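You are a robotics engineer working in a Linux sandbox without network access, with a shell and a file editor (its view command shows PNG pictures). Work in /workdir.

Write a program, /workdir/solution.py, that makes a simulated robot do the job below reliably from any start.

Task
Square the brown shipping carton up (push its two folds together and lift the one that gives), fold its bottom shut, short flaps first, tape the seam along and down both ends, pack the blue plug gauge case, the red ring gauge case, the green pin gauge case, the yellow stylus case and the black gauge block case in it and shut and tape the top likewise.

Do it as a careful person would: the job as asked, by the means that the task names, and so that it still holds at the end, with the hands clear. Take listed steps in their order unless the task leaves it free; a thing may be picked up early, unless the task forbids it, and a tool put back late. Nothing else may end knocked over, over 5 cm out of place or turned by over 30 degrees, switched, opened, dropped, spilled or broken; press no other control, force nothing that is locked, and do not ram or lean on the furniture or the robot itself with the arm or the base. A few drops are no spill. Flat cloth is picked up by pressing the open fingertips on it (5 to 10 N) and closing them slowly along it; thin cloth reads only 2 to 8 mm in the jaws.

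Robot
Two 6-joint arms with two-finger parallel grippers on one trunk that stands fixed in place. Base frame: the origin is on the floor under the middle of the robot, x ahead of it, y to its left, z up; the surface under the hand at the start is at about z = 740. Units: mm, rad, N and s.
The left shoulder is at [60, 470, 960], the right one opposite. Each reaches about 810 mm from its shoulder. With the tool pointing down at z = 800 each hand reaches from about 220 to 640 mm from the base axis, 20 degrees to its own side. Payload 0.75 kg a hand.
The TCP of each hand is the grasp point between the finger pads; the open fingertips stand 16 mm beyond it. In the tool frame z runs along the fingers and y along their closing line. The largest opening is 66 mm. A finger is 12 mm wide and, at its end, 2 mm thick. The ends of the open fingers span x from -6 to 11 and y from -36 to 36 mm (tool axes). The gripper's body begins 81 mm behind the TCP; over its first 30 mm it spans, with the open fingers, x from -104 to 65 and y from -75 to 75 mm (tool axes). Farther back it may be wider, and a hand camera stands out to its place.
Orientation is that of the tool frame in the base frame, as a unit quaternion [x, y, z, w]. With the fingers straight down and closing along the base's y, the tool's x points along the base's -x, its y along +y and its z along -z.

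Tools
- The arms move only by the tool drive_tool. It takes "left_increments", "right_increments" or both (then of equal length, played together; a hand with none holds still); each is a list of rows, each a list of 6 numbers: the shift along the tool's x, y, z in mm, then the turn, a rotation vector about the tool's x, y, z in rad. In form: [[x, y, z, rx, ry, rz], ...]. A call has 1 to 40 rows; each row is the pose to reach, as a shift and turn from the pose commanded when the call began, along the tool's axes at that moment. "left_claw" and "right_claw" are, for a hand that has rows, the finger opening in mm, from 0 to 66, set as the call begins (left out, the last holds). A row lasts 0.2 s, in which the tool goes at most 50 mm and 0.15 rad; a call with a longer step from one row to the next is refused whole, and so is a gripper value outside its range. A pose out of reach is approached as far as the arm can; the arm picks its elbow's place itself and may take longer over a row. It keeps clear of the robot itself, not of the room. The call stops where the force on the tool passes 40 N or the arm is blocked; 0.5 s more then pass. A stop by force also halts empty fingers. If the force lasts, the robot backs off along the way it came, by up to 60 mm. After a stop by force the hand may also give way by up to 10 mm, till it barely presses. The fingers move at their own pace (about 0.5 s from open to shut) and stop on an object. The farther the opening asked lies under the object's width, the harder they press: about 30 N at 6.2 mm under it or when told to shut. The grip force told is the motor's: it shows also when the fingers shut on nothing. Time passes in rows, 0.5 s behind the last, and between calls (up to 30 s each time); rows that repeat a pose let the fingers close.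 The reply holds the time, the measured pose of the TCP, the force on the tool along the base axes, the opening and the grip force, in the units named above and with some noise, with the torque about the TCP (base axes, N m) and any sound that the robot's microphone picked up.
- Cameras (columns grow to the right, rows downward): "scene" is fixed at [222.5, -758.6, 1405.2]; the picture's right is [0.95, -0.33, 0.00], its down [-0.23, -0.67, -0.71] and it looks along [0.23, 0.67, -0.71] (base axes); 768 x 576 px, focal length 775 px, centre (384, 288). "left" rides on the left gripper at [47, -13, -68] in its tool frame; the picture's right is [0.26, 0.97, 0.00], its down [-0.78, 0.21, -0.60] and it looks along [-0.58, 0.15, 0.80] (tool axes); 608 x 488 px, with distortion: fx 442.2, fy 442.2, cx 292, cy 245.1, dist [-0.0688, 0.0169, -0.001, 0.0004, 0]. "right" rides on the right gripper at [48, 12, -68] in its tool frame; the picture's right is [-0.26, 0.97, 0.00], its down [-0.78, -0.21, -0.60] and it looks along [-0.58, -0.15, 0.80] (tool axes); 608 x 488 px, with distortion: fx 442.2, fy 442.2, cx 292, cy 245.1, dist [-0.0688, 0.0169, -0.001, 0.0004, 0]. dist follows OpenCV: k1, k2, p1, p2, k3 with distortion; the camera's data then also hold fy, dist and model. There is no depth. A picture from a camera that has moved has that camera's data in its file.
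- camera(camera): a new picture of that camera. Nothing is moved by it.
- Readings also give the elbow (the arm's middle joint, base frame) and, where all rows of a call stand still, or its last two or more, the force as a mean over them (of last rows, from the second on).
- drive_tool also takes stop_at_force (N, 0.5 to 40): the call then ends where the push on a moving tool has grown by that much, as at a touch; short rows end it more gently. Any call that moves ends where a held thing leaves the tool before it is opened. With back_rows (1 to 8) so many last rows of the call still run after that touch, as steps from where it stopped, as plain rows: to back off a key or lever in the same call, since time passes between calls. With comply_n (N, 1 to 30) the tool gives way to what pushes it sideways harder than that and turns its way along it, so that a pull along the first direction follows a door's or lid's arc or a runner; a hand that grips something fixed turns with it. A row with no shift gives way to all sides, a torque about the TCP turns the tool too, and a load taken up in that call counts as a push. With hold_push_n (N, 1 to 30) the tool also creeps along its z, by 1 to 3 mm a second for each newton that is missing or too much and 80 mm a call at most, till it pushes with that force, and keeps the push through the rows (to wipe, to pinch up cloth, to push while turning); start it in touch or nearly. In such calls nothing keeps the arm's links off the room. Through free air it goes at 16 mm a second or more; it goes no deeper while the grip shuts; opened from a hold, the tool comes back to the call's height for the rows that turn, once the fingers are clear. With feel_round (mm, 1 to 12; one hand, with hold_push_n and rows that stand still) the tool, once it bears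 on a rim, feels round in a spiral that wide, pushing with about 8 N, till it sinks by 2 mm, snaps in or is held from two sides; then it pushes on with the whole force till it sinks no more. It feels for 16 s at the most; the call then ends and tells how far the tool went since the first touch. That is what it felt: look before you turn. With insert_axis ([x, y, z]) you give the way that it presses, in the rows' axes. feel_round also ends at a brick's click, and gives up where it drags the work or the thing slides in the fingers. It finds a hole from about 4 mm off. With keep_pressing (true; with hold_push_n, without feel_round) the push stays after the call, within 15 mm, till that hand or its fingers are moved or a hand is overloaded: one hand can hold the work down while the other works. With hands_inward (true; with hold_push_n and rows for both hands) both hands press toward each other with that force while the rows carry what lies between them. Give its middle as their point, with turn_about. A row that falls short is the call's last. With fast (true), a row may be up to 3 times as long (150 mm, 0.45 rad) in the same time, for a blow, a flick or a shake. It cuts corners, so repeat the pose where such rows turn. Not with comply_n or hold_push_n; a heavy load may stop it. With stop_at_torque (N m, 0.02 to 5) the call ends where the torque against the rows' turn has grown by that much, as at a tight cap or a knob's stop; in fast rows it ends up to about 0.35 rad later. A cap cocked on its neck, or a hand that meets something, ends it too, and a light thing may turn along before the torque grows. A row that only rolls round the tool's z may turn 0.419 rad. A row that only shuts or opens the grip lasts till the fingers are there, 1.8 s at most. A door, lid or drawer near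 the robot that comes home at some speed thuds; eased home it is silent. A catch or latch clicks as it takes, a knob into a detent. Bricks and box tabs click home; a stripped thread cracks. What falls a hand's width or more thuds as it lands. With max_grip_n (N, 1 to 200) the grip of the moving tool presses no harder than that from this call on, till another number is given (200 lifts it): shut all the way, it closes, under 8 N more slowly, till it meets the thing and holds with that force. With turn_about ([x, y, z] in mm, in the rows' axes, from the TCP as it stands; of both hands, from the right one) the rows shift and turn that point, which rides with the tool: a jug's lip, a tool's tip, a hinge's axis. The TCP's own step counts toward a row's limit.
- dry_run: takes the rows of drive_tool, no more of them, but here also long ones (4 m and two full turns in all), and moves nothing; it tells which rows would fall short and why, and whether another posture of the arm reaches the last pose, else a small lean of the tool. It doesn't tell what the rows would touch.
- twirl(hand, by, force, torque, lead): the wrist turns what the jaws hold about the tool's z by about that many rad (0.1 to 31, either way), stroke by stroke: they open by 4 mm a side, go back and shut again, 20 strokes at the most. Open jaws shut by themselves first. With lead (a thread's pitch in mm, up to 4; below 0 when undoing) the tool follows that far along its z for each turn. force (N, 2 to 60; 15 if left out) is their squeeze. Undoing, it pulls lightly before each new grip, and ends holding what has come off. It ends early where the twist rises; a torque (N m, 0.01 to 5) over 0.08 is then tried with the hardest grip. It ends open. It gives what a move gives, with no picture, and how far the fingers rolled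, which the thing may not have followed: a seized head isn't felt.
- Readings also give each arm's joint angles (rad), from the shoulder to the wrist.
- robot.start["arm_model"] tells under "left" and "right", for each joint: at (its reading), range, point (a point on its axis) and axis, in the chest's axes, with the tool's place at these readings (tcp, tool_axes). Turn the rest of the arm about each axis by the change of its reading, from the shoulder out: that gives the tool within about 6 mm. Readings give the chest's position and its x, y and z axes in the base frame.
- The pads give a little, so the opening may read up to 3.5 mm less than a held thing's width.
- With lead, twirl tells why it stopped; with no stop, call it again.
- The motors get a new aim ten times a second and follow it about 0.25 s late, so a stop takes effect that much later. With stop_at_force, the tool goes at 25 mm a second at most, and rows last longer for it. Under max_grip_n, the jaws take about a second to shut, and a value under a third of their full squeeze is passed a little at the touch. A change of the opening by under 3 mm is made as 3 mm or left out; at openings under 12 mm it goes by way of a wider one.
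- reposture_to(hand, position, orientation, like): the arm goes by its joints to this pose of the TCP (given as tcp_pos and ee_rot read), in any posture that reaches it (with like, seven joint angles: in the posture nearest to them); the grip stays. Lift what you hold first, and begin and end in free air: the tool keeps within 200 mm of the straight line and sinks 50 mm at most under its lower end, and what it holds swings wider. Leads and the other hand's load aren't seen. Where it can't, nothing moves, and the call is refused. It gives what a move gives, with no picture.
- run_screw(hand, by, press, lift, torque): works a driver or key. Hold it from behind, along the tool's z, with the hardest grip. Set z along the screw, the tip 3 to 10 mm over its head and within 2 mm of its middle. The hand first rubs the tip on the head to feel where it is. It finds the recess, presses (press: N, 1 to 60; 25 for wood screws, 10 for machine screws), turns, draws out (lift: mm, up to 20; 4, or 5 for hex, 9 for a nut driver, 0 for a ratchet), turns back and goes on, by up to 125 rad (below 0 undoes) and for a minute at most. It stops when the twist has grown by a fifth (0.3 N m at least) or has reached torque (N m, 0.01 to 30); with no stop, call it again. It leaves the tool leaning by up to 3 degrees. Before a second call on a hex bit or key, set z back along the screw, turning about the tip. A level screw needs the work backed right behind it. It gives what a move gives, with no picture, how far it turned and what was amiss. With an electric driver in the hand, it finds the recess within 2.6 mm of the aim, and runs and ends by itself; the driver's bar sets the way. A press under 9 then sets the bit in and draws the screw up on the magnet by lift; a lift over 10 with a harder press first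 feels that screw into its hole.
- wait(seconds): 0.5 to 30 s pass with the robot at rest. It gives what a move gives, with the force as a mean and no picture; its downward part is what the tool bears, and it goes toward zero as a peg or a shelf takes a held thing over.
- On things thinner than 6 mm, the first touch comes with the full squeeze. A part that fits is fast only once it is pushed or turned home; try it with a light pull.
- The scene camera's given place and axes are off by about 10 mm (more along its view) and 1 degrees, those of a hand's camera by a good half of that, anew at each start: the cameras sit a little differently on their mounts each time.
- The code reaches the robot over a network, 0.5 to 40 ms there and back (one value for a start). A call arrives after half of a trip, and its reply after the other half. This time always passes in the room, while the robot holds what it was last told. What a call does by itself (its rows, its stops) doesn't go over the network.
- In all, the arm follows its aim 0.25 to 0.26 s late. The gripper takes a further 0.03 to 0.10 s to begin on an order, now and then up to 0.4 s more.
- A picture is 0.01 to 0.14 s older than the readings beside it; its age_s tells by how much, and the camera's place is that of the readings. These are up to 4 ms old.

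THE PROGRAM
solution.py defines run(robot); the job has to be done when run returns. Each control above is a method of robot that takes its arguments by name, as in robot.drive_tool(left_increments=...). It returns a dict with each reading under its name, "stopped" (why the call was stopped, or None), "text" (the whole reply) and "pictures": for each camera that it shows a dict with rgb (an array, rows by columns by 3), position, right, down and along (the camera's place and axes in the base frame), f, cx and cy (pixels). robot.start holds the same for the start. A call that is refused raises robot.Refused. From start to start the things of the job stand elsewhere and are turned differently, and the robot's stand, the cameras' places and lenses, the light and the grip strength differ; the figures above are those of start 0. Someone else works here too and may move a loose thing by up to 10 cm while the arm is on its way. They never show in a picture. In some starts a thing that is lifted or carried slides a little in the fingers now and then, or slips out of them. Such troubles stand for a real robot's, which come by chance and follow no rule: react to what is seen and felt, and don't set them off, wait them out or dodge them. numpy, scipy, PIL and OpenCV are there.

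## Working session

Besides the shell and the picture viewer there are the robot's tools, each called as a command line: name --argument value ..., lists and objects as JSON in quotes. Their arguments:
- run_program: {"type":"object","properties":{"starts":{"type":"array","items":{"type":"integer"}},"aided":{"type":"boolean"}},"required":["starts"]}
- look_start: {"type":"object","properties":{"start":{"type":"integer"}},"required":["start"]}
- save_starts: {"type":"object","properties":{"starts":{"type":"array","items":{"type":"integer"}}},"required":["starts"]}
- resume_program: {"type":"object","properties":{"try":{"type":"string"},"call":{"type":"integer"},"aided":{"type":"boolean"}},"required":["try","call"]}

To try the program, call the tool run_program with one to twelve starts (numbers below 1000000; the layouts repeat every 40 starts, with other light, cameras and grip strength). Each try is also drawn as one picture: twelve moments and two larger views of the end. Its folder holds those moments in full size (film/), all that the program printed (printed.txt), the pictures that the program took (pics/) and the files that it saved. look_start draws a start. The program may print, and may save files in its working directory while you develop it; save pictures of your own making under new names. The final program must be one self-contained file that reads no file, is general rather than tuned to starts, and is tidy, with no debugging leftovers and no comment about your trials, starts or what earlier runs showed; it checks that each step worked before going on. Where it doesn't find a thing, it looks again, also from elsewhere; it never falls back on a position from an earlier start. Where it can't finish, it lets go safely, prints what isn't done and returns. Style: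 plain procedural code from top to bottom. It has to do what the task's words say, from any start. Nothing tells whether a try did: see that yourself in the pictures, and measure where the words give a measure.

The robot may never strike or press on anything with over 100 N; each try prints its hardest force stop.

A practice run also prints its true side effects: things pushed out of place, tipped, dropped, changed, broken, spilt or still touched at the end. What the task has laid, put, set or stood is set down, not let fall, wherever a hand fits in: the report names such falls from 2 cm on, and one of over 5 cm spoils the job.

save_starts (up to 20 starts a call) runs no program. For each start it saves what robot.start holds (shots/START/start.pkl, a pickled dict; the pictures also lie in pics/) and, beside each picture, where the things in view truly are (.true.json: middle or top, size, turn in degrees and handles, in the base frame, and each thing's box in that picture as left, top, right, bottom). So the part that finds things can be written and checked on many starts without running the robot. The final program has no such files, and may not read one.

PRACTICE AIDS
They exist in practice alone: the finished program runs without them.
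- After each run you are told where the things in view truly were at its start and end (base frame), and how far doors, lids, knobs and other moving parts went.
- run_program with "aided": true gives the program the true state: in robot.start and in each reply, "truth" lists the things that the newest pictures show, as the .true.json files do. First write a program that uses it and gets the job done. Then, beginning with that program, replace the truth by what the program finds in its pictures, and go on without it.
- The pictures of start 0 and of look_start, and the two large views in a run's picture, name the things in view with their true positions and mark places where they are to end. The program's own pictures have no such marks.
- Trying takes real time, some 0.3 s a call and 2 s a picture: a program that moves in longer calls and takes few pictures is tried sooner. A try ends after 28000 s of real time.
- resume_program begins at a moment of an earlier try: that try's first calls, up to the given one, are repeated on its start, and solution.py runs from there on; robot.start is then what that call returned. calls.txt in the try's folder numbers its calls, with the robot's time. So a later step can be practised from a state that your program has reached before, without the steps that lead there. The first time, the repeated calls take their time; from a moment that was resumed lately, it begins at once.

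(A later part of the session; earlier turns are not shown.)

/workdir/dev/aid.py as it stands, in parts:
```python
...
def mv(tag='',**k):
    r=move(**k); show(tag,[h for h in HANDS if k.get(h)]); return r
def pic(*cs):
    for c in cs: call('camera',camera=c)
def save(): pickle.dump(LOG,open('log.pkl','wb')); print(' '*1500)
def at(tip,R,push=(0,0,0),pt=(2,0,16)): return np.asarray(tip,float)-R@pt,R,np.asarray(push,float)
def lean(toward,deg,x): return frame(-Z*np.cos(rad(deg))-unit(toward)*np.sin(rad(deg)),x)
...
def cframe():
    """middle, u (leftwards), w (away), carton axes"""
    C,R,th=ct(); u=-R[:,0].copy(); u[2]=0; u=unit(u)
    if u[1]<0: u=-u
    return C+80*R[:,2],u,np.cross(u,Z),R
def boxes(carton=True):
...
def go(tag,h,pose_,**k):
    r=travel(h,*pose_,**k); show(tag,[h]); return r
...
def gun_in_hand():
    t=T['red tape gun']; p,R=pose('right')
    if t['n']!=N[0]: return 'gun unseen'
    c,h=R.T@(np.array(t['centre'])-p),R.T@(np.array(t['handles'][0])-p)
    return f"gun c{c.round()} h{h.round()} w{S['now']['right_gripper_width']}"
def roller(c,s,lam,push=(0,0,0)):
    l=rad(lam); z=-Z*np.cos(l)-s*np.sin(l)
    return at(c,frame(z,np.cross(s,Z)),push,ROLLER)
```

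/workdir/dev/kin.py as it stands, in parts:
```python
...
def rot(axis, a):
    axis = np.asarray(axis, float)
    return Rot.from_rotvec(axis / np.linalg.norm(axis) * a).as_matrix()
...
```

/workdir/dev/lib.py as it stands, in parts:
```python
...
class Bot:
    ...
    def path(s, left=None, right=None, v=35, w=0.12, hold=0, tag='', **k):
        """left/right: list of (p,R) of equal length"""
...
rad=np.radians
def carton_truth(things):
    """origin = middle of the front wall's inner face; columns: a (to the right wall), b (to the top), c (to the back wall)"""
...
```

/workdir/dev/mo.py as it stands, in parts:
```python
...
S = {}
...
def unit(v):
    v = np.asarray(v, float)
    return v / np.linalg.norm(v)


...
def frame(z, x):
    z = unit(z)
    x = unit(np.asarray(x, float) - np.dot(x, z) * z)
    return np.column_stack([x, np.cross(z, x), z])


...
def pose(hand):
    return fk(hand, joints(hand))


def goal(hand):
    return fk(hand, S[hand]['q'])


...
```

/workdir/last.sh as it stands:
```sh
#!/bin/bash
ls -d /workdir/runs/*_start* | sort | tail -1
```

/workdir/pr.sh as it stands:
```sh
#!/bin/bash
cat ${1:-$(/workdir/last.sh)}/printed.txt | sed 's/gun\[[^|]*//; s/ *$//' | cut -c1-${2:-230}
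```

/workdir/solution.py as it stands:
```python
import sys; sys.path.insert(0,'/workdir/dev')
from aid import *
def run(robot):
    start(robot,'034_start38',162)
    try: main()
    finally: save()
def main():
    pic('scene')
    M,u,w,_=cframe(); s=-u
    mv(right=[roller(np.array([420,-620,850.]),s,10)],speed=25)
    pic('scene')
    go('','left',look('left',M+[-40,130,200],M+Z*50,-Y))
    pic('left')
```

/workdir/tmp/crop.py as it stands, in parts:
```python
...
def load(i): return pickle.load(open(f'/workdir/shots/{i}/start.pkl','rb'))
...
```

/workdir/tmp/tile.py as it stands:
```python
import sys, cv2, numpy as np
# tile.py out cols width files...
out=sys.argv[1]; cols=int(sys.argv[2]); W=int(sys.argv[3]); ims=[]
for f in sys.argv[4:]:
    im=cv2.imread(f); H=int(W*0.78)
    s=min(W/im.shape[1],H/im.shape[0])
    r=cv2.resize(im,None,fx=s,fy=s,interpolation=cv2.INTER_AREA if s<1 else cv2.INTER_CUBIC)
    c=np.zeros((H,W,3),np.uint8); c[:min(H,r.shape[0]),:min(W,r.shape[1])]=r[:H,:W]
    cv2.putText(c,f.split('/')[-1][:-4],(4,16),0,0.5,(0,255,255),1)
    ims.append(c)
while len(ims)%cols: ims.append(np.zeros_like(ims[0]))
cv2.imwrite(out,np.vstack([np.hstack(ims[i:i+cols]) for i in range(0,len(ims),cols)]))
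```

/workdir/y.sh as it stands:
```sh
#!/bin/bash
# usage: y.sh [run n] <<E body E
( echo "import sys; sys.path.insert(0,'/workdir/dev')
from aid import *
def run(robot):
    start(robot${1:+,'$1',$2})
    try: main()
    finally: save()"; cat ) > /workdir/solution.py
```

```bash
cd /workdir; ./y.sh 033_start38 144 <<'E'
def main():
    pic('scene')
    M,u,w,_=cframe(); s=-u
    E=M+Z*52.3+s*118.5
    mv(right=[roller(E+Z*12-s*8,s,50,-6*Z+2*s)],speed=15,turn=0.05); print(gun_in_hand())
    for a in (0,30,60,90):
        n=Z*np.cos(rad(a))+s*np.sin(rad(a)); t=s*np.cos(rad(a))-Z*np.sin(rad(a))
        mv(str(a),right=[roller(E+n*12-s*8*np.sin(rad(a))+Z*8*np.sin(rad(a)),s,55,-6*n+1*t)],speed=4); print(gun_in_hand())
    for d,f in ((0,6),(10,7),(20,8),(30,9),(40,10)):
        mv(str(f),right=[roller(E+s*4-Z*d,s,55,-f*s-1*Z)],speed=6); print(gun_in_hand())
    pic('scene')
    for lam in (45,40,35,30,25):
        mv(str(lam),right=[roller(E+s*8-Z*42,s,lam,-7*s)],speed=15,turn=0.04); print(gun_in_hand())
    mv(right=[roller(E+s*50-Z*50,s,20)],speed=8)
    mv(right=[roller(E+s*150-Z*20,s,10)],speed=15)
    pic('scene')
E
```

```text
(no output)
```

resume_program --try "033_start38" --call 144 --aided true

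```text
start 38: the program ran to its end; ended at 562 s after 20 calls; force stops 0; side effects: rp carton back bottom is still touched; rp carton front bottom is still touched; rp gun is still touched; picture: runs/036_start38/film.png
truly, at the start (base frame, mm): brown shipping carton middle [410.0, -100.0, 742.0], turned -90.0 degrees; blue plug gauge case middle [492.0, 206.0, 758.0], turned -90.0 degrees; brown shipping carton inside top [365.0, -100.0, 823.0], turned -90.0 degrees; red ring gauge case middle [512.0, 120.0, 759.0], turned -90.0 degrees; green pin gauge case middle [350.0, 120.0, 760.0], turned -90.0 degrees; yellow stylus case middle [365.0, 206.0, 757.0], turned -90.0 degrees; black gauge block case middle [430.0, 120.0, 758.0], turned -90.0 degrees; grey outgoing tray middle [430.0, 160.0, 748.0], turned -90.0 degrees; brown shipping carton left bottom flap middle [323.0, -65.0, 748.0], turned to 0.0 degrees (shut 90.0, open 0.0); brown shipping carton front bottom flap middle [319.0, -100.0, 742.0], turned to 0.0 degrees (shut 90.0, open 0.0); brown shipping carton left wall middle [410.0, -65.0, 748.0], turned to 2.0 degrees (shut 90.0, open 0.0); brown shipping carton back bottom flap middle [319.0, -260.0, 751.0], turned to 0.0 degrees (shut 90.0, open 0.0); brown shipping carton back wall middle [410.0, -260.0, 751.0], turned to 178.0 degrees (shut 90.0, open 0.0); brown shipping carton right bottom flap middle [323.0, -295.0, 745.0], turned to -0.0 degrees (shut 90.0, open 0.0); brown shipping carton left top flap middle [497.0, -65.0, 748.0], turned to 0.0 degrees (shut 90.0, open 0.0); brown shipping carton front top flap middle [501.0, -100.0, 742.0], turned to 0.0 degrees (shut 90.0, open 0.0)
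truly, at the end (base frame, mm): brown shipping carton middle [314.0, -84.0, 871.0], turned -97.0 degrees; red ring gauge case middle [512.0, 120.0, 759.0], turned -90.0 degrees; green pin gauge case middle [350.0, 120.0, 760.0], turned -90.0 degrees; black gauge block case middle [430.0, 120.0, 758.0], turned -90.0 degrees; brown shipping carton left bottom flap middle [404.0, -17.0, 908.0], turned to 104.9 degrees (shut 90.0, open 0.0); brown shipping carton left wall middle [409.0, 22.0, 871.0], turned to 89.9 degrees (shut 90.0, open 0.0); brown shipping carton front bottom flap middle [354.0, -89.0, 921.0], turned to 91.2 degrees (shut 90.0, open 0.0); brown shipping carton back bottom flap middle [436.0, -99.0, 921.0], turned to 91.2 degrees (shut 90.0, open 0.0); red tape gun middle [358.0, -350.0, 1068.0], turned 104.0 degrees; brown shipping carton back wall middle [477.0, -104.0, 871.0], turned to 90.1 degrees (shut 90.0, open 0.0); brown shipping carton right bottom flap middle [386.0, -171.0, 908.0], turned to 104.9 degrees (shut 90.0, open 0.0); brown shipping carton front top flap middle [313.0, -84.0, 780.0], turned to -0.7 degrees (shut 90.0, open 0.0); brown shipping carton right wall middle [381.0, -210.0, 871.0], turned to 89.9 degrees (shut 90.0, open 0.0); grey outgoing tray middle [430.0, 160.0, 748.0], turned -90.0 degrees; brown shipping carton right top flap middle [381.0, -210.0, 784.0], turned to 0.4 degrees (shut 90.0, open 0.0); parcel leaflet middle [720.0, -170.0, 873.0], turned -90.0 degrees
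truly, parts that move: brown shipping carton left bottom flap turns from 90 (shut) to 0 (open) degrees: 0 at the start, 0 to 104.9 on the way, 104.9 at the end; brown shipping carton front bottom flap turns from 90 (shut) to 0 (open) degrees: 0 at the start, 0 to 91.2 on the way, 91.2 at the end; brown shipping carton left wall turns from 90 (shut) to 0 (open) degrees: 2 at the start, 2 to 89.9 on the way, 89.9 at the end; brown shipping carton back bottom flap turns from 90 (shut) to 0 (open) degrees: 0 at the start, 0 to 91.2 on the way, 91.2 at the end; brown shipping carton back wall turns from 90 (shut) to 0 (open) degrees: 178 at the start, 90.1 to 178 on the way, 90.1 at the end; brown shipping carton right bottom flap turns from 90 (shut) to 0 (open) degrees: -0 at the start, -0 to 104.9 on the way, 104.9 at the end; brown shipping carton left top flap turns from 90 (shut) to 0 (open) degrees: 0 at the start, 0 to 0 on the way, 0 at the end; brown shipping carton front top flap turns from 90 (shut) to 0 (open) degrees: 0 at the start, -0.8 to 1.2 on the way, -0.7 at the end
  7]  | BBF=91 FBF=91 LBF=105 LW=90 RBF=105 M[395 -94 871] r[ 0  0 -7]
gun c[-7. 17. 97.] h[-10.   0.   4.] w21.9
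#158 40 r[ 387 -209  905] e[10 13 23] F[ 0 -9  6]  | BBF=91 FBF=91 LBF=105 LW=90 RBF=105 M[395 -94 871] r[ 0  0 -7]
gun c[-8. 17. 97.] h[-10.   1.   3.] w21.9
#159 35 r[ 386 -208  906] e[10 15 24] F[ -5 -10   9]  | BBF=91 FBF=91 LBF=105 LW=90 RBF=105 M[395 -94 871] r[ 0  0 -7]
gun c[-8. 16. 96.] h[-11.   1.   2.] w21.9
#160 30 r[ 386 -204  907] e[10 18 26] F[ -6 -10  10]  | BBF=91 FBF=91 LBF=105 LW=90 RBF=105 M[395 -94 871] r[ 0  0 -7]
gun c[-9. 15. 97.] h[-11.   1.   2.] w21.9
#161 25 r[ 385 -203  907] e[ 8 19 26] F[-5 -8 11]  | BBF=91 FBF=91 LBF=105 LW=90 RBF=105 M[395 -94 871] r[ 0  0 -7]
gun c[-9. 13. 97.] h[-10.   1.   2.] w22.1
#162  r[ 374 -261  881] e[3 3 8] F[-1 -2 -6]  | BBF=91 FBF=91 LBF=105 LW=90 RBF=105 M[395 -94 871] r[ 0  0 -7]
   >> 163 heard snap
#163  r[ 359 -364  903] e[0 0 0] F[-5 -1 -9]  | BBF=91 FBF=91 LBF=105 LW=90 RBF=105 M[395 -94 871] r[ 0  0 -7]
```

```bash
cd /workdir; ./pr.sh | head -32; ls runs/036_start38/pics
```

```text
   >> 146 heard rip
#146  r[ 376 -215  926] e[ -2  -8 -10] F[2 0 0]  | BBF=91 FBF=91 LBF=105 LW=90 RBF=105 M[392 -97 871] r[ 0  0 -7]
gun c[ -9.  23. 116.] h[-10.   1.  22.] w22.1
#147 0 r[ 374 -223  925] e[ -4  -8 -11] F[ 1  0 -2]  | BBF=91 FBF=91 LBF=105 LW=90 RBF=105 M[392 -97 871] r[ 0  0 -7]
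gun c[-11.  14. 117.] h[-10.   0.  23.] w21.9
#148 30 r[ 371 -221  927] e[ -6  -5 -10] F[-4  2 -7]  | BBF=91 FBF=91 LBF=105 LW=90 RBF=105 M[392 -97 871] r[ 0  0 -7]
gun c[-11.  10. 118.] h[-10.  -1.  24.] w22.4
#149 60 r[ 373 -217  933] e[-4  1 -3] F[-4  1 -6]  | BBF=91 FBF=91 LBF=105 LW=90 RBF=105 M[392 -97 871] r[ 0  0 -7]
gun c[-10.   9. 118.] h[-11.  -1.  23.] w22.4
#150 90 r[ 374 -213  934] e[-3  6  3] F[ 0 -1 -1]  | BBF=91 FBF=91 LBF=105 LW=90 RBF=105 M[392 -97 871] r[ 0  0 -7]
gun c[-11.  10. 118.] h[-10.  -0.  24.] w22.4
   >> 151 heard rip
#151 6 r[ 377 -213  931] e[0 6 8] F[ 0 -7  6]  | BBF=91 FBF=91 LBF=105 LW=90 RBF=105 M[392 -97 871] r[ 0  0 -7]
gun c[ -9.   8. 118.] h[-11.  -1.  24.] w22.4
#152 7 r[ 384 -216  927] e[ 7  3 13] F[ -1 -16  15]  | BBF=91 FBF=91 LBF=105 LW=90 RBF=105 M[394 -96 871] r[ 0  0 -7]
gun c[ -7.  11. 117.] h[-10.  -1.  23.] w22.1
#153 8 r[ 388 -217  920] e[11  2 16] F[ -2 -18  15]  | BBF=91 FBF=91 LBF=105 LW=90 RBF=105 M[395 -95 871] r[ 0  0 -7]
gun c[ -6.  14. 114.] h[-10.  -1.  20.] w22.1
#154 9 r[ 389 -216  912] e[12  2 18] F[ -2 -18  16]  | BBF=91 FBF=91 LBF=105 LW=90 RBF=105 M[395 -94 871] r[ 0  0 -7]
gun c[ -7.  16. 108.] h[-10.  -0.  14.] w21.9
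#155 10 r[ 385 -210  902] e[ 8  9 19] F[ -1 -10   8]  | BBF=91 FBF=91 LBF=105 LW=90 RBF=105 M[395 -94 871] r[ 0  0 -7]
gun c[-9. 18. 97.] h[-10.  -0.   3.] w21.9
#157 45 r[ 388 -211  904] e[11 12 22] F[ -2 -11   7]  | BBF=91 FBF=91 LBF=105 LW=90 RBF=105 M[395 -94 871] r[ 0  0 -7]
gun c[-7. 17. 97.] h[-10.   0.   4.] w21.9
#158 40 r[ 387 -209  905] e[10 13 23] F[ 0 -9  6]  | BBF=91 FBF=91 LBF=105 LW=90 RBF=105 M[395 -94 871] r[ 0  0 -7]
gun c[-8. 17. 97.] h[-10.   1.   3.] w21.9
#159 35 r[ 386 -208  906] e[10 15 24] F[ -5 -10   9]  | BBF=91 FBF=91 LBF=105 LW=90 RBF=105 M[395 -94 871] r[ 0  0 -7]
gun c[-8. 16. 96.] h[-11.   1.   2.] w21.9
#160 30 r[ 386 -204  907] e[10 18 26] F[ -6 -10  10]  | BBF=91 FBF=91 LBF=105 LW=90 RBF=105 M[395 -94 871] r[ 0  0 -7]
gun c[-9. 15. 97.] h[-11.   1.   2.] w21.9
#161 25 r[ 385 -203  907] e[ 8 19 26] F[-5 -8 11]  | BBF=91 FBF=91 LBF=105 LW=90 RBF=105 M[395 -94 871] r[ 0  0 -7]
gun c[-9. 13. 97.] h[-10.   1.   2.] w22.1
192_left.json
192_left.png
193_scene.json
193_scene.png
204_scene.json
204_scene.png
212_scene.json
212_scene.png
```

```bash
cd /workdir; python3 - <<'E'
from PIL import Image
ims=[Image.open(f'runs/036_start38/pics/{n}_scene.png') for n in (204,212)]
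import json
W=Image.new('RGB',(1400,700))
for i,im in enumerate(ims):
    W.paste(im.crop((250,130,600,480)).resize((700,700),Image.LANCZOS),(i*700,0))
W.save('tmp/a.png')
E
```

```text
(no output)
```

View /workdir/tmp/a.png

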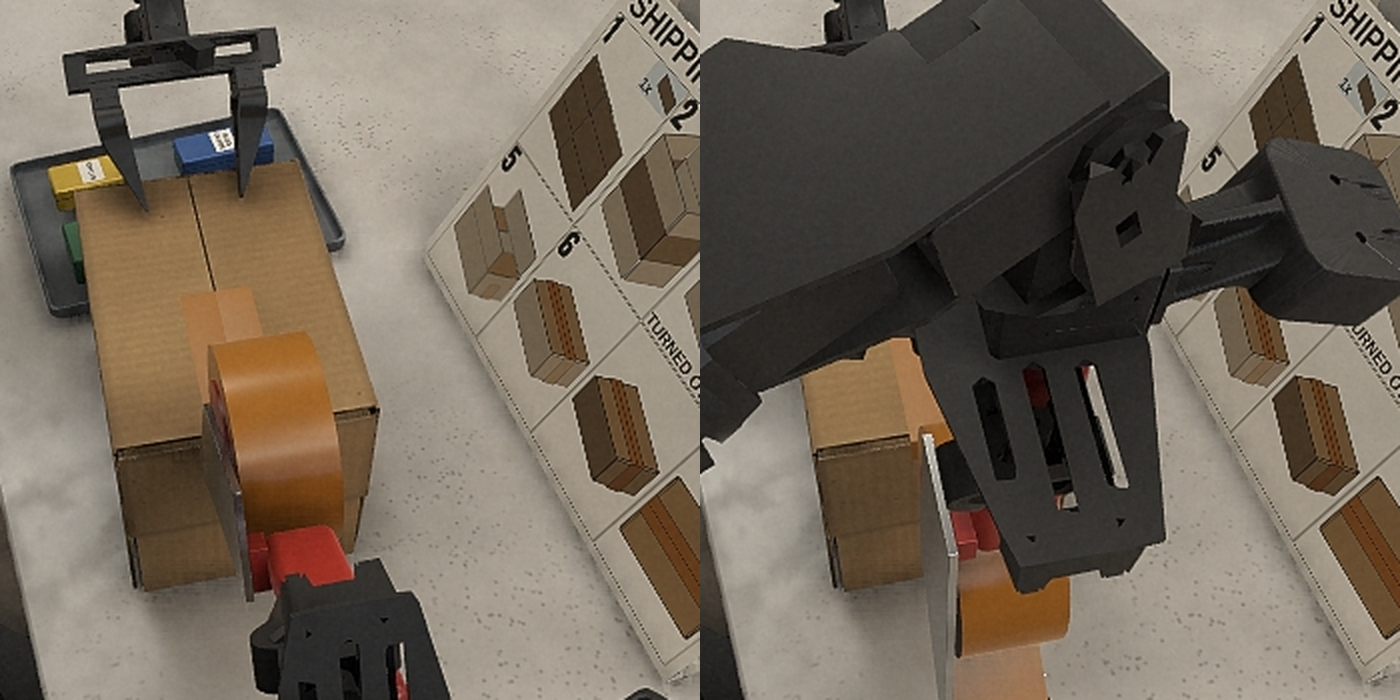

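View /workdir/runs/036_start38/pics/212_scene.png

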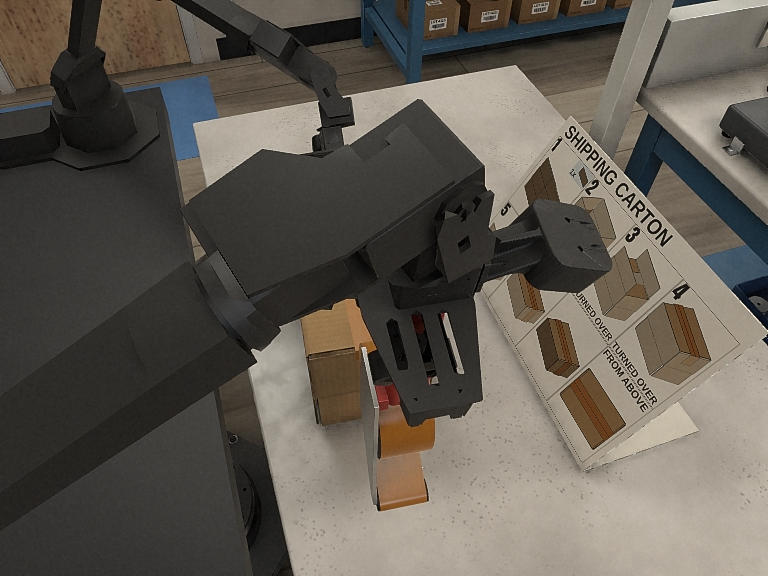

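```bash
cd /workdir; cat tmp/lay.py | head -30; python3 tmp/lay.py
```

```text
import json,glob,sys,pickle
sys.path.insert(0,'dev')
from lib import *
L={}
for s in range(40):
    T={}
    for c in ('scene','left','right'):
        for t in json.load(open(f'shots/{s}/pics/000_{c}.true.json'))['things']: T[t['name']]=t
    C,R,th=carton_truth(list(T.values())); u=-R[:,0]; w=R[:,1]
    tr=T.get('grey outgoing tray'); FL=C+118*u; FR=C-278*u
    st=pickle.load(open(f'shots/{s}/start.pkl','rb'))
    yaw=np.degrees(np.arctan2(w[1],w[0]))
    g=''
    if tr:
        a=rad(tr['yaw']); A=rot(Z,a); P=np.array([[x,y,0] for x in np.linspace(-95,95,39) for y in np.linspace(-135,135,55)])@A.T+tr['centre']
        U=(P-FL)@u; W=(P-FL)@w
        g=f"tray {np.array(tr['centre'][:2])} {tr['yaw']:.0f} gap {U[abs(W)<45].min() if (abs(W)<45).any() else -1:.0f} all {U[abs(W)<135].min():.0f}"
    a=rad(27); RL=frame(-Z*np.cos(a)-u*np.sin(a),u)
    print(s,C[:2].round(),f'{yaw:.0f} FL',FL[:2].round(),f"rl {reach('left',FL+[0,0,12],RL):.0f} FR",FR[:2].round(),f"rr {reach('right',FR+[0,0,12],frame(-Z,X)):.0f}",g,np.array(st['chest position']).round())
0 [ 390. -152.] 2 FL [387. -34.] rl 526 FR [ 398. -430.] rr 340 tray [365.  80.] -91 gap 17 all 13 [ -0.  -0. 960.]
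1 [510. -50.] 0 FL [510.  68.] rl 548 FR [ 510. -328.] rr 472 tray [530. 210.] -90 gap 47 all 47 [ -0.   0. 960.]
2 [509.  -1.] -16 FL [541. 113.] rl 574 FR [ 434. -268.] rr 425 tray [412. 254.] 91 gap 37 all 11 [  0.  -0. 960.]
3 [ 438. -116.] -3 FL [444.   2.] rl 542 FR [ 424. -393.] rr 372 tray [398. 173.] -5 gap 30 all 30 [  0.   0. 960.]
4 [ 499. -171.] 18 FL [462. -59.] rl 581 FR [ 586. -436.] rr 527 tray [488. 119.] -89 gap 74 all 46 [  0.   0. 960.]
5 [ 453. -106.] -16 FL [485.   7.] rl 586 FR [ 379. -374.] rr 333 tray [480. 160.] -90 gap 48 all 23 [ -0.  -0. 960.]
6 [ 394. -172.] -8 FL [410. -56.] rl 568 FR [ 354. -448.] rr 295 tray [412. 112.] -105 gap 63 all 56 [  0.   0. 960.]
7 [ 500. -200.] 10 FL [478. -84.] rl 615 FR [ 550. -473.] rr 490 tray [525.  62.] -85 gap 42 all 34 [  0.  -0. 960.]
8 [340. -30.] 7 FL [326.  87.] rl 389 FR [ 374. -306.] rr 354 tray [349. 260.] -109 gap 64 all 25 [ -0.   0. 960.]
9 [477. -90.] -20 FL [518.  21.] rl 609 FR [ 383. -351.] rr 344 tray [398. 213.] -4 gap -1 all 12 [  0.  -0. 960.]
10 [ 360. -222.] -4 FL [ 369. -105.] rl 579 FR [ 339. -500.] rr 280 tray [331.  49.] -81 gap 54 all 33 [  0.  -0. 960.]
11 [ 384. -158.] 2 FL [380. -40.] rl 526 FR [ 394. -436.] rr 336 tray [379. 116.] -82 gap 56 all 47 [  0.  -0. 960.]
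12 [ 456. -151.] 11 FL [434. -35.] rl 549 FR [ 508. -424.] rr 450 tray [465. 104.] -82 gap 37 all 32 [ -0.  -0. 960.]
13 [ 488. -206.] -30 FL [ 547. -104.] rl 728 FR [ 350. -447.] rr 291 tray [485.  67.] -92 gap 61 all 12 [  0.   0. 960.]
14 [ 465. -141.] 3 FL [458. -24.] rl 564 FR [ 480. -419.] rr 424 tray [476. 116.] -88 gap 43 all 41 [ -0.  -0. 960.]
15 [ 429. -239.] -11 FL [ 451. -123.] rl 649 FR [ 376. -512.] rr 319 tray [371.  74.] -178 gap 57 all 35 [ -0.   0. 960.]
16 [ 496. -158.] -18 FL [534. -46.] rl 662 FR [ 409. -422.] rr 352 tray [483. 105.] -91 gap 44 all 16 [  0.   0. 960.]
17 [ 380. -134.] 6 FL [368. -16.] rl 497 FR [ 408. -410.] rr 353  [ -0.   0. 960.]
18 [ 476. -214.] -12 FL [501. -99.] rl 665 FR [ 418. -486.] rr 359 tray [478.  54.] -96 gap 50 all 41 [ -0.  -0. 960.]
19 [ 416. -144.] 15 FL [386. -30.] rl 512 FR [ 487. -413.] rr 431 tray [419. 155.] -82 gap 79 all 69 [  0.  -0. 960.]
20 [ 453. -209.] -7 FL [467. -91.] rl 630 FR [ 421. -485.] rr 362 tray [419.  51.] -90 gap 43 all 32 [  0.   0. 960.]
21 [ 354. -210.] 8 FL [337. -93.] rl 543 FR [ 391. -486.] rr 332 tray [362.  73.] -77 gap 58 all 55 [  0.  -0. 960.]
22 [ 456. -132.] 18 FL [419. -20.] rl 522 FR [ 544. -395.] rr 490 tray [541. 168.] -4 gap 47 all 11 [  0.   0. 960.]
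23 [ 447. -195.] -3 FL [454. -77.] rl 607 FR [ 432. -473.] rr 372  [  0.   0. 960.]
24 [404. -80.] -7 FL [419.  37.] rl 506 FR [ 368. -356.] rr 329 tray [370. 169.] -88 gap 32 all 17 [ -0.   0. 960.]
25 [ 345. -146.] -7 FL [360. -29.] rl 515 FR [ 311. -422.] rr 255 tray [380. 110.] -90 gap 39 all 29 [ -0.  -0. 960.]
26 [ 339. -165.] 14 FL [310. -51.] rl 490 FR [ 408. -435.] rr 350 tray [385. 119.] -84 gap 61 all 48 [ -0.  -0. 960.]
27 [314.  -8.] -23 FL [359. 100.] rl 441 FR [ 205. -264.] rr 252 tray [330. 260.] -90 gap 52 all 15 [  0.   0. 960.]
28 [ 460. -100.] -0 FL [460.  18.] rl 540 FR [ 460. -378.] rr 410 tray [480. 160.] -90 gap 47 all 47 [  0.   0. 960.]
29 [ 369. -149.] -24 FL [417. -41.] rl 583 FR [ 254. -402.] rr 206 tray [380. 110.] -90 gap 42 all 1 [  0.   0. 960.]
30 [360. -50.] 0 FL [360.  68.] rl 433 FR [ 360. -328.] rr 332 tray [339. 221.] -95 gap 52 all 47 [  0.   0. 960.]
31 [423. -91.] -2 FL [428.  27.] rl 513 FR [ 412. -369.] rr 366 tray [367. 154.] 84 gap 23 all 21 [ -0.  -0. 960.]
32 [ 337. -165.] 4 FL [329. -48.] rl 503 FR [ 354. -443.] rr 295 tray [375. 119.] -94 gap 69 all 57 [ -0.  -0. 960.]
33 [ 442. -114.] 11 FL [419.   1.] rl 511 FR [ 495. -387.] rr 443 tray [395. 165.] -90 gap 61 all 46 [ -0.   0. 960.]
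34 [408.  -5.] -10 FL [429. 111.] rl 471 FR [ 359. -278.] rr 355  [  0.  -0. 960.]
35 [446. -66.] 3 FL [439.  52.] rl 498 FR [ 463. -343.] rr 422 tray [480. 210.] -90 gap 60 all 55 [  0.  -0. 960.]
36 [ 409. -158.] 1 FL [408. -40.] rl 545 FR [ 413. -436.] rr 354 tray [431. 114.] -90 gap 59 all 57 [  0.   0. 960.]
37 [439. -66.] -2 FL [442.  52.] rl 506 FR [ 432. -344.] rr 393 tray [384. 183.] 95 gap 36 all 26 [  0.  -0. 960.]
38 [ 410. -100.] -0 FL [410.  18.] rl 504 FR [ 410. -378.] rr 362 tray [430. 160.] -90 gap 47 all 47 [ -0.   0. 960.]
39 [ 410. -100.] 0 FL [410.  18.] rl 504 FR [ 410. -378.] rr 362 tray [430. 160.] -90 gap 47 all 47 [ -0.   0. 960.]
```

```bash
cd /workdir; cat > tmp/lay2.py <<'E'
import json,glob,sys,pickle
sys.path.insert(0,'dev')
from lib import *
import numpy as np, cv2
L={}
W=np.full((5*330,8*260,3),255,np.uint8)
for s in range(40):
    T={}
    for c in ('scene','left','right'):
        for t in json.load(open(f'shots/{s}/pics/000_{c}.true.json'))['things']: T[t['name']]=t
    C,R,th=carton_truth(list(T.values())); u=-R[:,0]; w=R[:,1]
    ox,oy=(s%8)*260,(s//8)*330
    # x up, y left
    def px(p): return (int(ox+110-p[1]*0.19),int(oy+300-p[0]*0.19*1))
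    def poly(P,c): cv2.polylines(W,[np.array([px(p) for p in P])],True,c,1,cv2.LINE_AA)
    poly([C+a*u+b*w for a,b in((118,131),(118,-131),(-278,-131),(-278,131))],(30,90,160))
    out=f'{s} C{C[:2].round()}'
    for k,t in T.items():
        if 'carton' in k: continue
        A=rot(Z,rad(t['yaw'])); h=np.array(t['size'])/2
        poly([np.array(t['centre'])+A@[a*h[0],b*h[1],0] for a,b in((1,1),(1,-1),(-1,-1),(-1,1))],(0,0,255) if 'gun' in k else (0,0,0))
        if 'gun' in k:
            cv2.circle(W,px(t['handles'][0]),3,(0,0,255),-1); d=np.array(t['centre'])-t['handles'][0]
            out+=f" gun {np.array(t['centre'][:2])} yaw {t['yaw']:.0f} h {np.array(t['handles'][0][:2])}"
        if 'leaflet' in k: out+=f" card {np.array(t['centre'])} {t['yaw']:.0f}"
        if k not in('red tape gun','parcel leaflet','grey outgoing tray') and 'case' not in k: out+=' '+k
    cv2.circle(W,px((60,470)),4,(0,160,0),-1); cv2.circle(W,px((60,-470)),4,(0,160,0),-1)
    cv2.putText(W,str(s),(ox+5,oy+120),0,0.6,(0,0,0),1)
    print(out)
cv2.imwrite('tmp/a.png',W)
E
python3 tmp/lay2.py
```

```text
0 C[ 390. -152.]
1 C[510. -50.]
2 C[509.  -1.]
3 C[ 438. -116.]
4 C[ 499. -171.]
5 C[ 453. -106.]
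6 C[ 394. -172.]
7 C[ 500. -200.]
8 C[340. -30.]
9 C[477. -90.]
10 C[ 360. -222.]
11 C[ 384. -158.]
12 C[ 456. -151.]
13 C[ 488. -206.]
14 C[ 465. -141.]
15 C[ 429. -239.]
16 C[ 496. -158.]
17 C[ 380. -134.]
18 C[ 476. -214.]
19 C[ 416. -144.]
20 C[ 453. -209.]
21 C[ 354. -210.]
22 C[ 456. -132.]
23 C[ 447. -195.]
24 C[404. -80.]
25 C[ 345. -146.]
26 C[ 339. -165.]
27 C[314.  -8.]
28 C[ 460. -100.]
29 C[ 369. -149.]
30 C[360. -50.]
31 C[423. -91.]
32 C[ 337. -165.]
33 C[ 442. -114.]
34 C[408.  -5.]
35 C[446. -66.]
36 C[ 409. -158.]
37 C[439. -66.]
38 C[ 410. -100.]
39 C[ 410. -100.]
```

```bash
cd /workdir; python3 - <<'E'
import json
for s in (0,1,5,38):
    for c in ('scene','left','right'):
        print(s,c,[t['name'].replace('brown shipping carton','C') for t in json.load(open(f'shots/{s}/pics/000_{c}.true.json'))['things']])
E
python3 tmp/tile.py tmp/a.png 5 380 $(for s in $(seq 0 19); do echo shots/$s/pics/000_scene.png; done)
```

```text
0 scene ['C', 'blue plug gauge case', 'C inside', 'red ring gauge case', 'green pin gauge case', 'yellow stylus case', 'black gauge block case', 'grey outgoing tray', 'C back wall', 'C back top flap', 'C right wall', 'C back bottom flap', 'C right top flap', 'C right bottom flap', 'C left wall', 'C front top flap']
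0 left ['C', 'blue plug gauge case', 'C inside', 'red ring gauge case', 'green pin gauge case', 'yellow stylus case', 'black gauge block case', 'grey outgoing tray', 'C back wall', 'C back top flap', 'C right wall', 'C back bottom flap', 'C right top flap', 'C right bottom flap', 'C left wall', 'C front top flap']
0 right ['C', 'blue plug gauge case', 'C inside', 'red ring gauge case', 'green pin gauge case', 'yellow stylus case', 'black gauge block case', 'grey outgoing tray', 'C back wall', 'C back top flap', 'C right wall', 'C back bottom flap', 'C right top flap', 'C right bottom flap', 'C left wall', 'C front top flap']
1 scene ['C', 'blue plug gauge case', 'C inside', 'red ring gauge case', 'green pin gauge case', 'yellow stylus case', 'black gauge block case', 'C front bottom flap', 'C left bottom flap', 'C back bottom flap', 'grey outgoing tray', 'C left wall', 'C back wall', 'C left top flap', 'C front top flap', 'C back top flap']
1 left ['C', 'blue plug gauge case', 'C inside', 'red ring gauge case', 'green pin gauge case', 'yellow stylus case', 'black gauge block case', 'C front bottom flap', 'C left bottom flap', 'C back bottom flap', 'grey outgoing tray', 'C left wall', 'C back wall', 'C left top flap', 'C front top flap', 'C back top flap']
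1 right ['C', 'blue plug gauge case', 'C inside', 'red ring gauge case', 'green pin gauge case', 'yellow stylus case', 'black gauge block case', 'C front bottom flap', 'C left bottom flap', 'C back bottom flap', 'grey outgoing tray', 'C left wall', 'C back wall', 'C left top flap', 'C front top flap', 'C back top flap']
5 scene ['C', 'blue plug gauge case', 'C inside', 'red ring gauge case', 'green pin gauge case', 'yellow stylus case', 'black gauge block case', 'C front bottom flap', 'C left bottom flap', 'C back bottom flap', 'C left wall', 'C back wall', 'C right bottom flap', 'C right wall', 'grey outgoing tray', 'C left top flap']
5 left ['C', 'blue plug gauge case', 'C inside', 'red ring gauge case', 'green pin gauge case', 'yellow stylus case', 'black gauge block case', 'C front bottom flap', 'C left bottom flap', 'C back bottom flap', 'C left wall', 'C back wall', 'C right bottom flap', 'C right wall', 'grey outgoing tray', 'C left top flap']
5 right ['C', 'blue plug gauge case', 'C inside', 'red ring gauge case', 'green pin gauge case', 'yellow stylus case', 'black gauge block case', 'C front bottom flap', 'C left bottom flap', 'C back bottom flap', 'C left wall', 'C back wall', 'C right bottom flap', 'C right wall', 'grey outgoing tray', 'C left top flap']
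38 scene ['C', 'blue plug gauge case', 'C inside', 'red ring gauge case', 'green pin gauge case', 'yellow stylus case', 'black gauge block case', 'grey outgoing tray', 'C left bottom flap', 'C front bottom flap', 'C left wall', 'C back bottom flap', 'C back wall', 'C right bottom flap', 'C left top flap', 'C front top flap']
38 left ['C', 'blue plug gauge case', 'C inside', 'red ring gauge case', 'green pin gauge case', 'yellow stylus case', 'black gauge block case', 'grey outgoing tray', 'C left bottom flap', 'C front bottom flap', 'C left wall', 'C back bottom flap', 'C back wall', 'C right bottom flap', 'C left top flap', 'C front top flap']
38 right ['C', 'blue plug gauge case', 'C inside', 'red ring gauge case', 'green pin gauge case', 'yellow stylus case', 'black gauge block case', 'grey outgoing tray', 'C left bottom flap', 'C front bottom flap', 'C left wall', 'C back bottom flap', 'C back wall', 'C right bottom flap', 'C left top flap', 'C front top flap']
```

View /workdir/tmp/a.png

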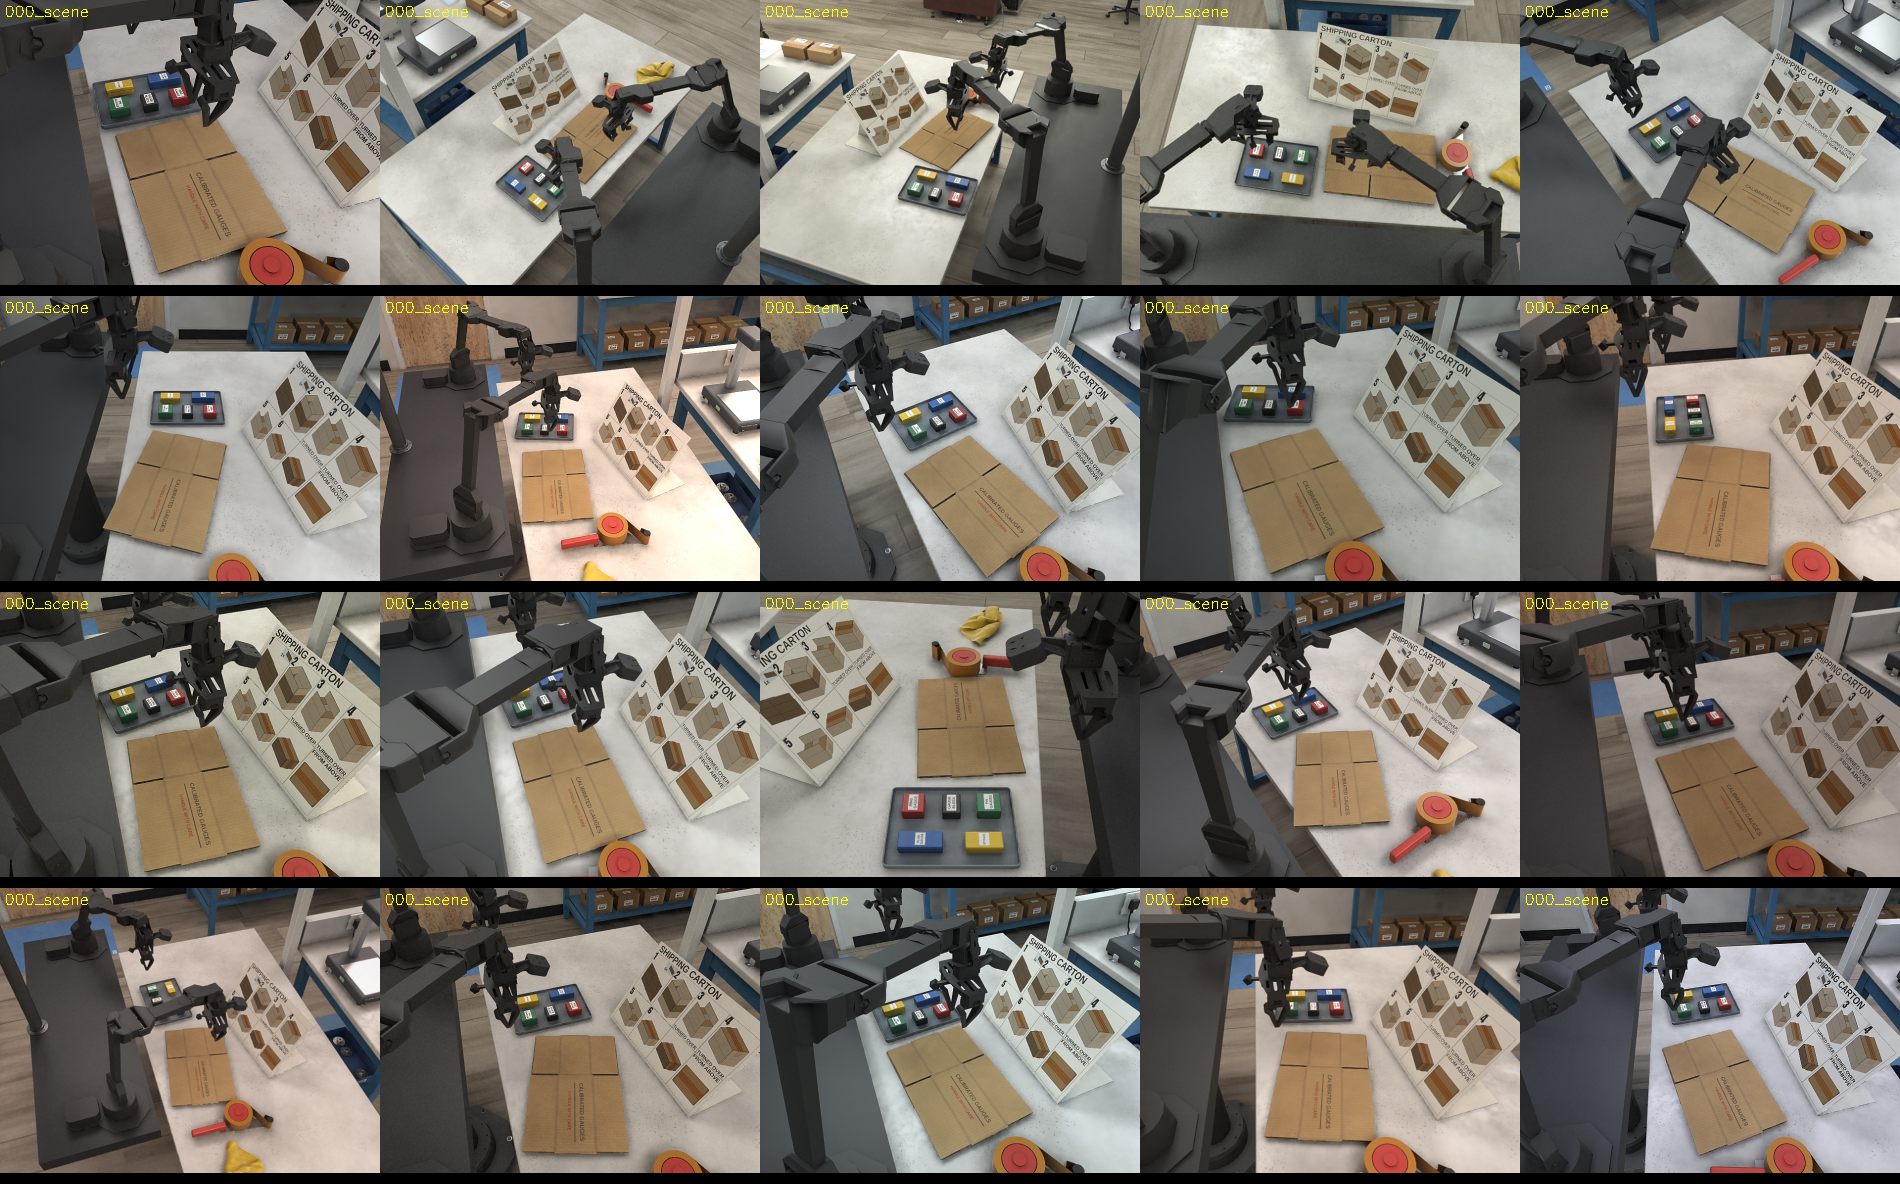

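```bash
cd /workdir
cat >> dev/aid.py <<'E'
PIVOT=np.array([0,0,11.5])
def gun(c,s,lam,push=(0,0,0),beta=28,side=-1):
    l=rad(lam); push=np.asarray(push,float); n=np.cross(s,Z)
    a=-Z*np.cos(l)-s*np.sin(l); f=s*np.cos(l)-Z*np.sin(l)
    arm=247*a+33*f+side*n; k=np.cross(a,f)
    m=(np.cross(arm,-push)+np.cross(112*a-12*f,-4*Z))@k/1000
    rock=rad(3*np.tanh(m/0.3)+2.7*m)
    R=rot(k,-rock)@frame(a*np.cos(rad(beta))-n*np.sin(rad(beta)),n)
    S['right']['tip']=PIVOT+R.T@arm; S['right']['load']=(4,PIVOT+R.T@(112*a-12*f))
    return np.asarray(c,float)-arm-R@PIVOT,R,push
def true_roller():
    t=T['red tape gun']
    if t['n']!=N[0]: return 'gun unseen'
    p,R=pose('right'); c,h=np.array(t['centre']),np.array(t['handles'][0])
    d=c-h; y=R[:,1]-(R[:,1]@d)*d/(d@d); d=unit(d); y=unit(y); ang=np.arctan2(17,89)
    a=d*np.cos(ang)-y*np.sin(ang); gy=d*np.sin(ang)+y*np.cos(ang)
    P=p+R@PIVOT
    return f"roller{(c+141*a-52*gy).round()} rock {np.degrees(np.arcsin(-a@R[:,1])):.1f} piv{np.array([(P-h)@a,(P-h)@np.cross(a,gy)]).round()} w{S['now']['right_gripper_width']}"
E
./y.sh 032_start38 124 <<'E'
def main():
    pic('scene')
    M,u,w,_=cframe(); boxes()
    S['things']['carton']=(M-Z*10,_,np.array([120,120,85.]))
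    RL=lean(u,50,-u); top=M+Z*54
    go('','left',at(top+Z*70,RL),left_claw=66)
    mv(left=[at(top+Z*40,RL),at(top,RL,-12*Z,(8,0,16))],speed=8,hold=2)
    RL=lean(Y,55,-Y)
    mv(left=[at(top-Y*85,RL,-12*Z-7*Y,(8,0,16))],speed=8,hold=2)
    p,R=goal('left'); mv(left=[(p+Z*70,R)],speed=10)
    pic('scene')
    M,u,w,_=cframe(); top=M+Z*54; S['things']['carton']=(M-Z*10,_,np.array([120,120,85.]))
    D=frame(-Z*np.cos(rad(10))+X*np.sin(rad(10)),-X)
    go('','right',([333,-488,850],D),right_claw=66)
    mv(right=[([333,-487,779],D)],speed=15)
    mv(right=[goal('right')],right_claw=0,hold=4)
    S['right']['load']=(2,np.zeros(3))
    mv(right=[([345,-488,838],D),([375,-488,898],D),([405,-488,958],D)],speed=8)
    S['right']['load']=(4,np.array([0,0,150.]))
    mv(right=[([405,-488,1060],D)],speed=15,turn=0.05)
    s=-u
    mv(right=[gun(top+Z*60+s*220,s,10)],speed=15,turn=0.05)
    pic('scene'); print(true_roller())
    RL=lean(u,45,-u)
    go('','left',at(top+u*75+Z*70,RL),left_claw=66)
    mv(left=[at(top+u*75+Z*40,RL),at(top+u*75,RL,-12*Z,(8,0,16))],speed=8,hold=2)
    pic('scene')
    M,u,w,_=cframe(); s=-u; top=M+Z*52.3; E=top+s*118.5
    def step(*way,**k):
        mv(right=list(way),**dict(dict(speed=6,turn=0.05),**k)); print('     want',want(),true_roller())
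    def want():
        p,R=goal('right'); return (p+R@S['right']['tip']).round()
    step(gun(top+Z*50+s*130,s,25),gun(top+Z*40+s*20,s,25),speed=15)
    step(gun(top+Z*12+s*20,s,25),gun(top+Z*12+s*20,s,25,-5*Z),hold=2)
    step(gun(E+Z*12-s*30,s,52,-5*Z+2*s))
    for a in (0,45,90):
        n=Z*np.cos(rad(a))+s*np.sin(rad(a)); t=s*np.cos(rad(a))-Z*np.sin(rad(a))
        step(gun(E+n*12+s*4,s,58,-3*n+2*t),speed=4)
    for d,f in ((10,2),(20,3),(30,4),(40,5),(50,5)):
        step(gun(E+s*12-Z*d,s,58,-f*s-2*Z))
    pic('scene')
    for lam in (45,35,28):
        step(gun(E+s*12-Z*50,s,lam,-4*s),speed=15)
    step(gun(E+s*60-Z*50,s,25))
    step(gun(E+s*150+Z*20,s,10),speed=15)
    pic('scene')
E
```

```text
(no output)
```

resume_program --try "032_start38" --call 124 --aided true

```text
start 38: the program ran to its end; ended at 569 s after 34 calls; force stops 0; side effects: rp carton back bottom is still touched; rp carton front bottom is still touched; rp gun is still touched; picture: runs/037_start38/film.png
truly, at the start (base frame, mm): brown shipping carton middle [410.0, -100.0, 742.0], turned -90.0 degrees; blue plug gauge case middle [492.0, 206.0, 758.0], turned -90.0 degrees; brown shipping carton inside top [365.0, -100.0, 823.0], turned -90.0 degrees; red ring gauge case middle [512.0, 120.0, 759.0], turned -90.0 degrees; green pin gauge case middle [350.0, 120.0, 760.0], turned -90.0 degrees; yellow stylus case middle [365.0, 206.0, 757.0], turned -90.0 degrees; black gauge block case middle [430.0, 120.0, 758.0], turned -90.0 degrees; grey outgoing tray middle [430.0, 160.0, 748.0], turned -90.0 degrees; brown shipping carton left bottom flap middle [323.0, -65.0, 748.0], turned to 0.0 degrees (shut 90.0, open 0.0); brown shipping carton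 front bottom flap middle [319.0, -100.0, 742.0], turned to 0.0 degrees (shut 90.0, open 0.0); brown shipping carton left wall middle [410.0, -65.0, 748.0], turned to 2.0 degrees (shut 90.0, open 0.0); brown shipping carton back bottom flap middle [319.0, -260.0, 751.0], turned to 0.0 degrees (shut 90.0, open 0.0); brown shipping carton back wall middle [410.0, -260.0, 751.0], turned to 178.0 degrees (shut 90.0, open 0.0); brown shipping carton right bottom flap middle [323.0, -295.0, 745.0], turned to -0.0 degrees (shut 90.0, open 0.0); brown shipping carton left top flap middle [497.0, -65.0, 748.0], turned to 0.0 degrees (shut 90.0, open 0.0); brown shipping carton front top flap middle [501.0, -100.0, 742.0], turned to 0.0 degrees (shut 90.0, open 0.0)
truly, at the end (base frame, mm): brown shipping carton middle [301.0, -156.0, 871.0], turned -92.0 degrees; blue plug gauge case middle [492.0, 206.0, 758.0], turned -90.0 degrees; yellow stylus case middle [365.0, 206.0, 757.0], turned -90.0 degrees; brown shipping carton left bottom flap middle [385.0, -81.0, 908.0], turned to 104.3 degrees (shut 90.0, open 0.0); brown shipping carton back bottom flap middle [424.0, -160.0, 921.0], turned to 91.1 degrees (shut 90.0, open 0.0); brown shipping carton front bottom flap middle [342.0, -158.0, 921.0], turned to 91.2 degrees (shut 90.0, open 0.0); brown shipping carton back wall middle [465.0, -161.0, 871.0], turned to 90.0 degrees (shut 90.0, open 0.0); red tape gun middle [392.0, -402.0, 1087.0], turned 37.0 degrees; brown shipping carton right bottom flap middle [381.0, -236.0, 908.0], turned to 104.8 degrees (shut 90.0, open 0.0); brown shipping carton back top flap middle [464.0, -161.0, 780.0], turned to 1.6 degrees (shut 90.0, open 0.0); brown shipping carton front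 top flap middle [301.0, -156.0, 780.0], turned to -0.0 degrees (shut 90.0, open 0.0); brown shipping carton right wall middle [380.0, -275.0, 871.0], turned to 90.0 degrees (shut 90.0, open 0.0); brown shipping carton right top flap middle [380.0, -275.0, 784.0], turned to 0.4 degrees (shut 90.0, open 0.0); grey outgoing tray middle [430.0, 160.0, 748.0], turned -90.0 degrees; parcel leaflet middle [720.0, -170.0, 873.0], turned -90.0 degrees
truly, parts that move: brown shipping carton left bottom flap turns from 90 (shut) to 0 (open) degrees: 0 at the start, 0 to 104.3 on the way, 104.3 at the end; brown shipping carton front bottom flap turns from 90 (shut) to 0 (open) degrees: 0 at the start, 0 to 91.2 on the way, 91.2 at the end; brown shipping carton left wall turns from 90 (shut) to 0 (open) degrees: 2 at the start, 2 to 90.1 on the way, 90 at the end; brown shipping carton back bottom flap turns from 90 (shut) to 0 (open) degrees: 0 at the start, 0 to 91.1 on the way, 91.1 at the end; brown shipping carton back wall turns from 90 (shut) to 0 (open) degrees: 178 at the start, 89.9 to 178 on the way, 90 at the end; brown shipping carton right bottom flap turns from 90 (shut) to 0 (open) degrees: -0 at the start, -0 to 104.8 on the way, 104.8 at the end; brown shipping carton left top flap turns from 90 (shut) to 0 (open) degrees: 0 at the start, 0 to 0.4 on the way, 0.4 at the end; brown shipping carton front top flap turns from 90 (shut) to 0 (open) degrees: 0 at the start, -0.1 to 1.9 on the way, -0 at the end
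-282  876] e[-4  8  2] F[ 0 -2 -7]  | BBF=91 FBF=91 LBF=104 LW=90 RBF=105 M[ 382 -159  871] r[ 0  0 -2]
     want [ 378. -289.  873.] roller[ 460. -301.  877.] rock 7.4 piv[-16.   2.] w23.0
#154  r[ 376 -285  873] e[-2  4  0] F[ 0 -6 -6]  | BBF=91 FBF=91 LBF=104 LW=90 RBF=105 M[ 382 -159  871] r[ 0  0 -2]
     want [ 378. -289.  873.] roller[ 462. -303.  879.] rock 7.2 piv[-16.   2.] w23.0
#155  r[ 378 -290  874] e[0 0 0] F[ 1 -6 -6]  | BBF=91 FBF=91 LBF=104 LW=90 RBF=105 M[ 383 -159  871] r[ 0  0 -2]
     want [ 378. -289.  873.] roller[ 464. -308.  881.] rock 7.6 piv[-16.   2.] w23.0
#156  r[ 375 -337  873] e[-1  0 -1] F[-2  1 -7]  | BBF=91 FBF=91 LBF=104 LW=90 RBF=105 M[ 383 -159  871] r[ 0  0 -2]
     want [ 376. -337.  873.] roller[ 419. -339.  872.] rock 2.6 piv[-17.   1.] w22.1
#157  r[ 372 -427  942] e[-1  0 -2] F[-4 -1 -9]  | BBF=91 FBF=91 LBF=104 LW=90 RBF=105 M[ 383 -159  871] r[ 0  0 -2]
     want [ 373. -427.  943.] roller[ 417. -433.  942.] rock 2.7 piv[-16.   2.] w21.9
```

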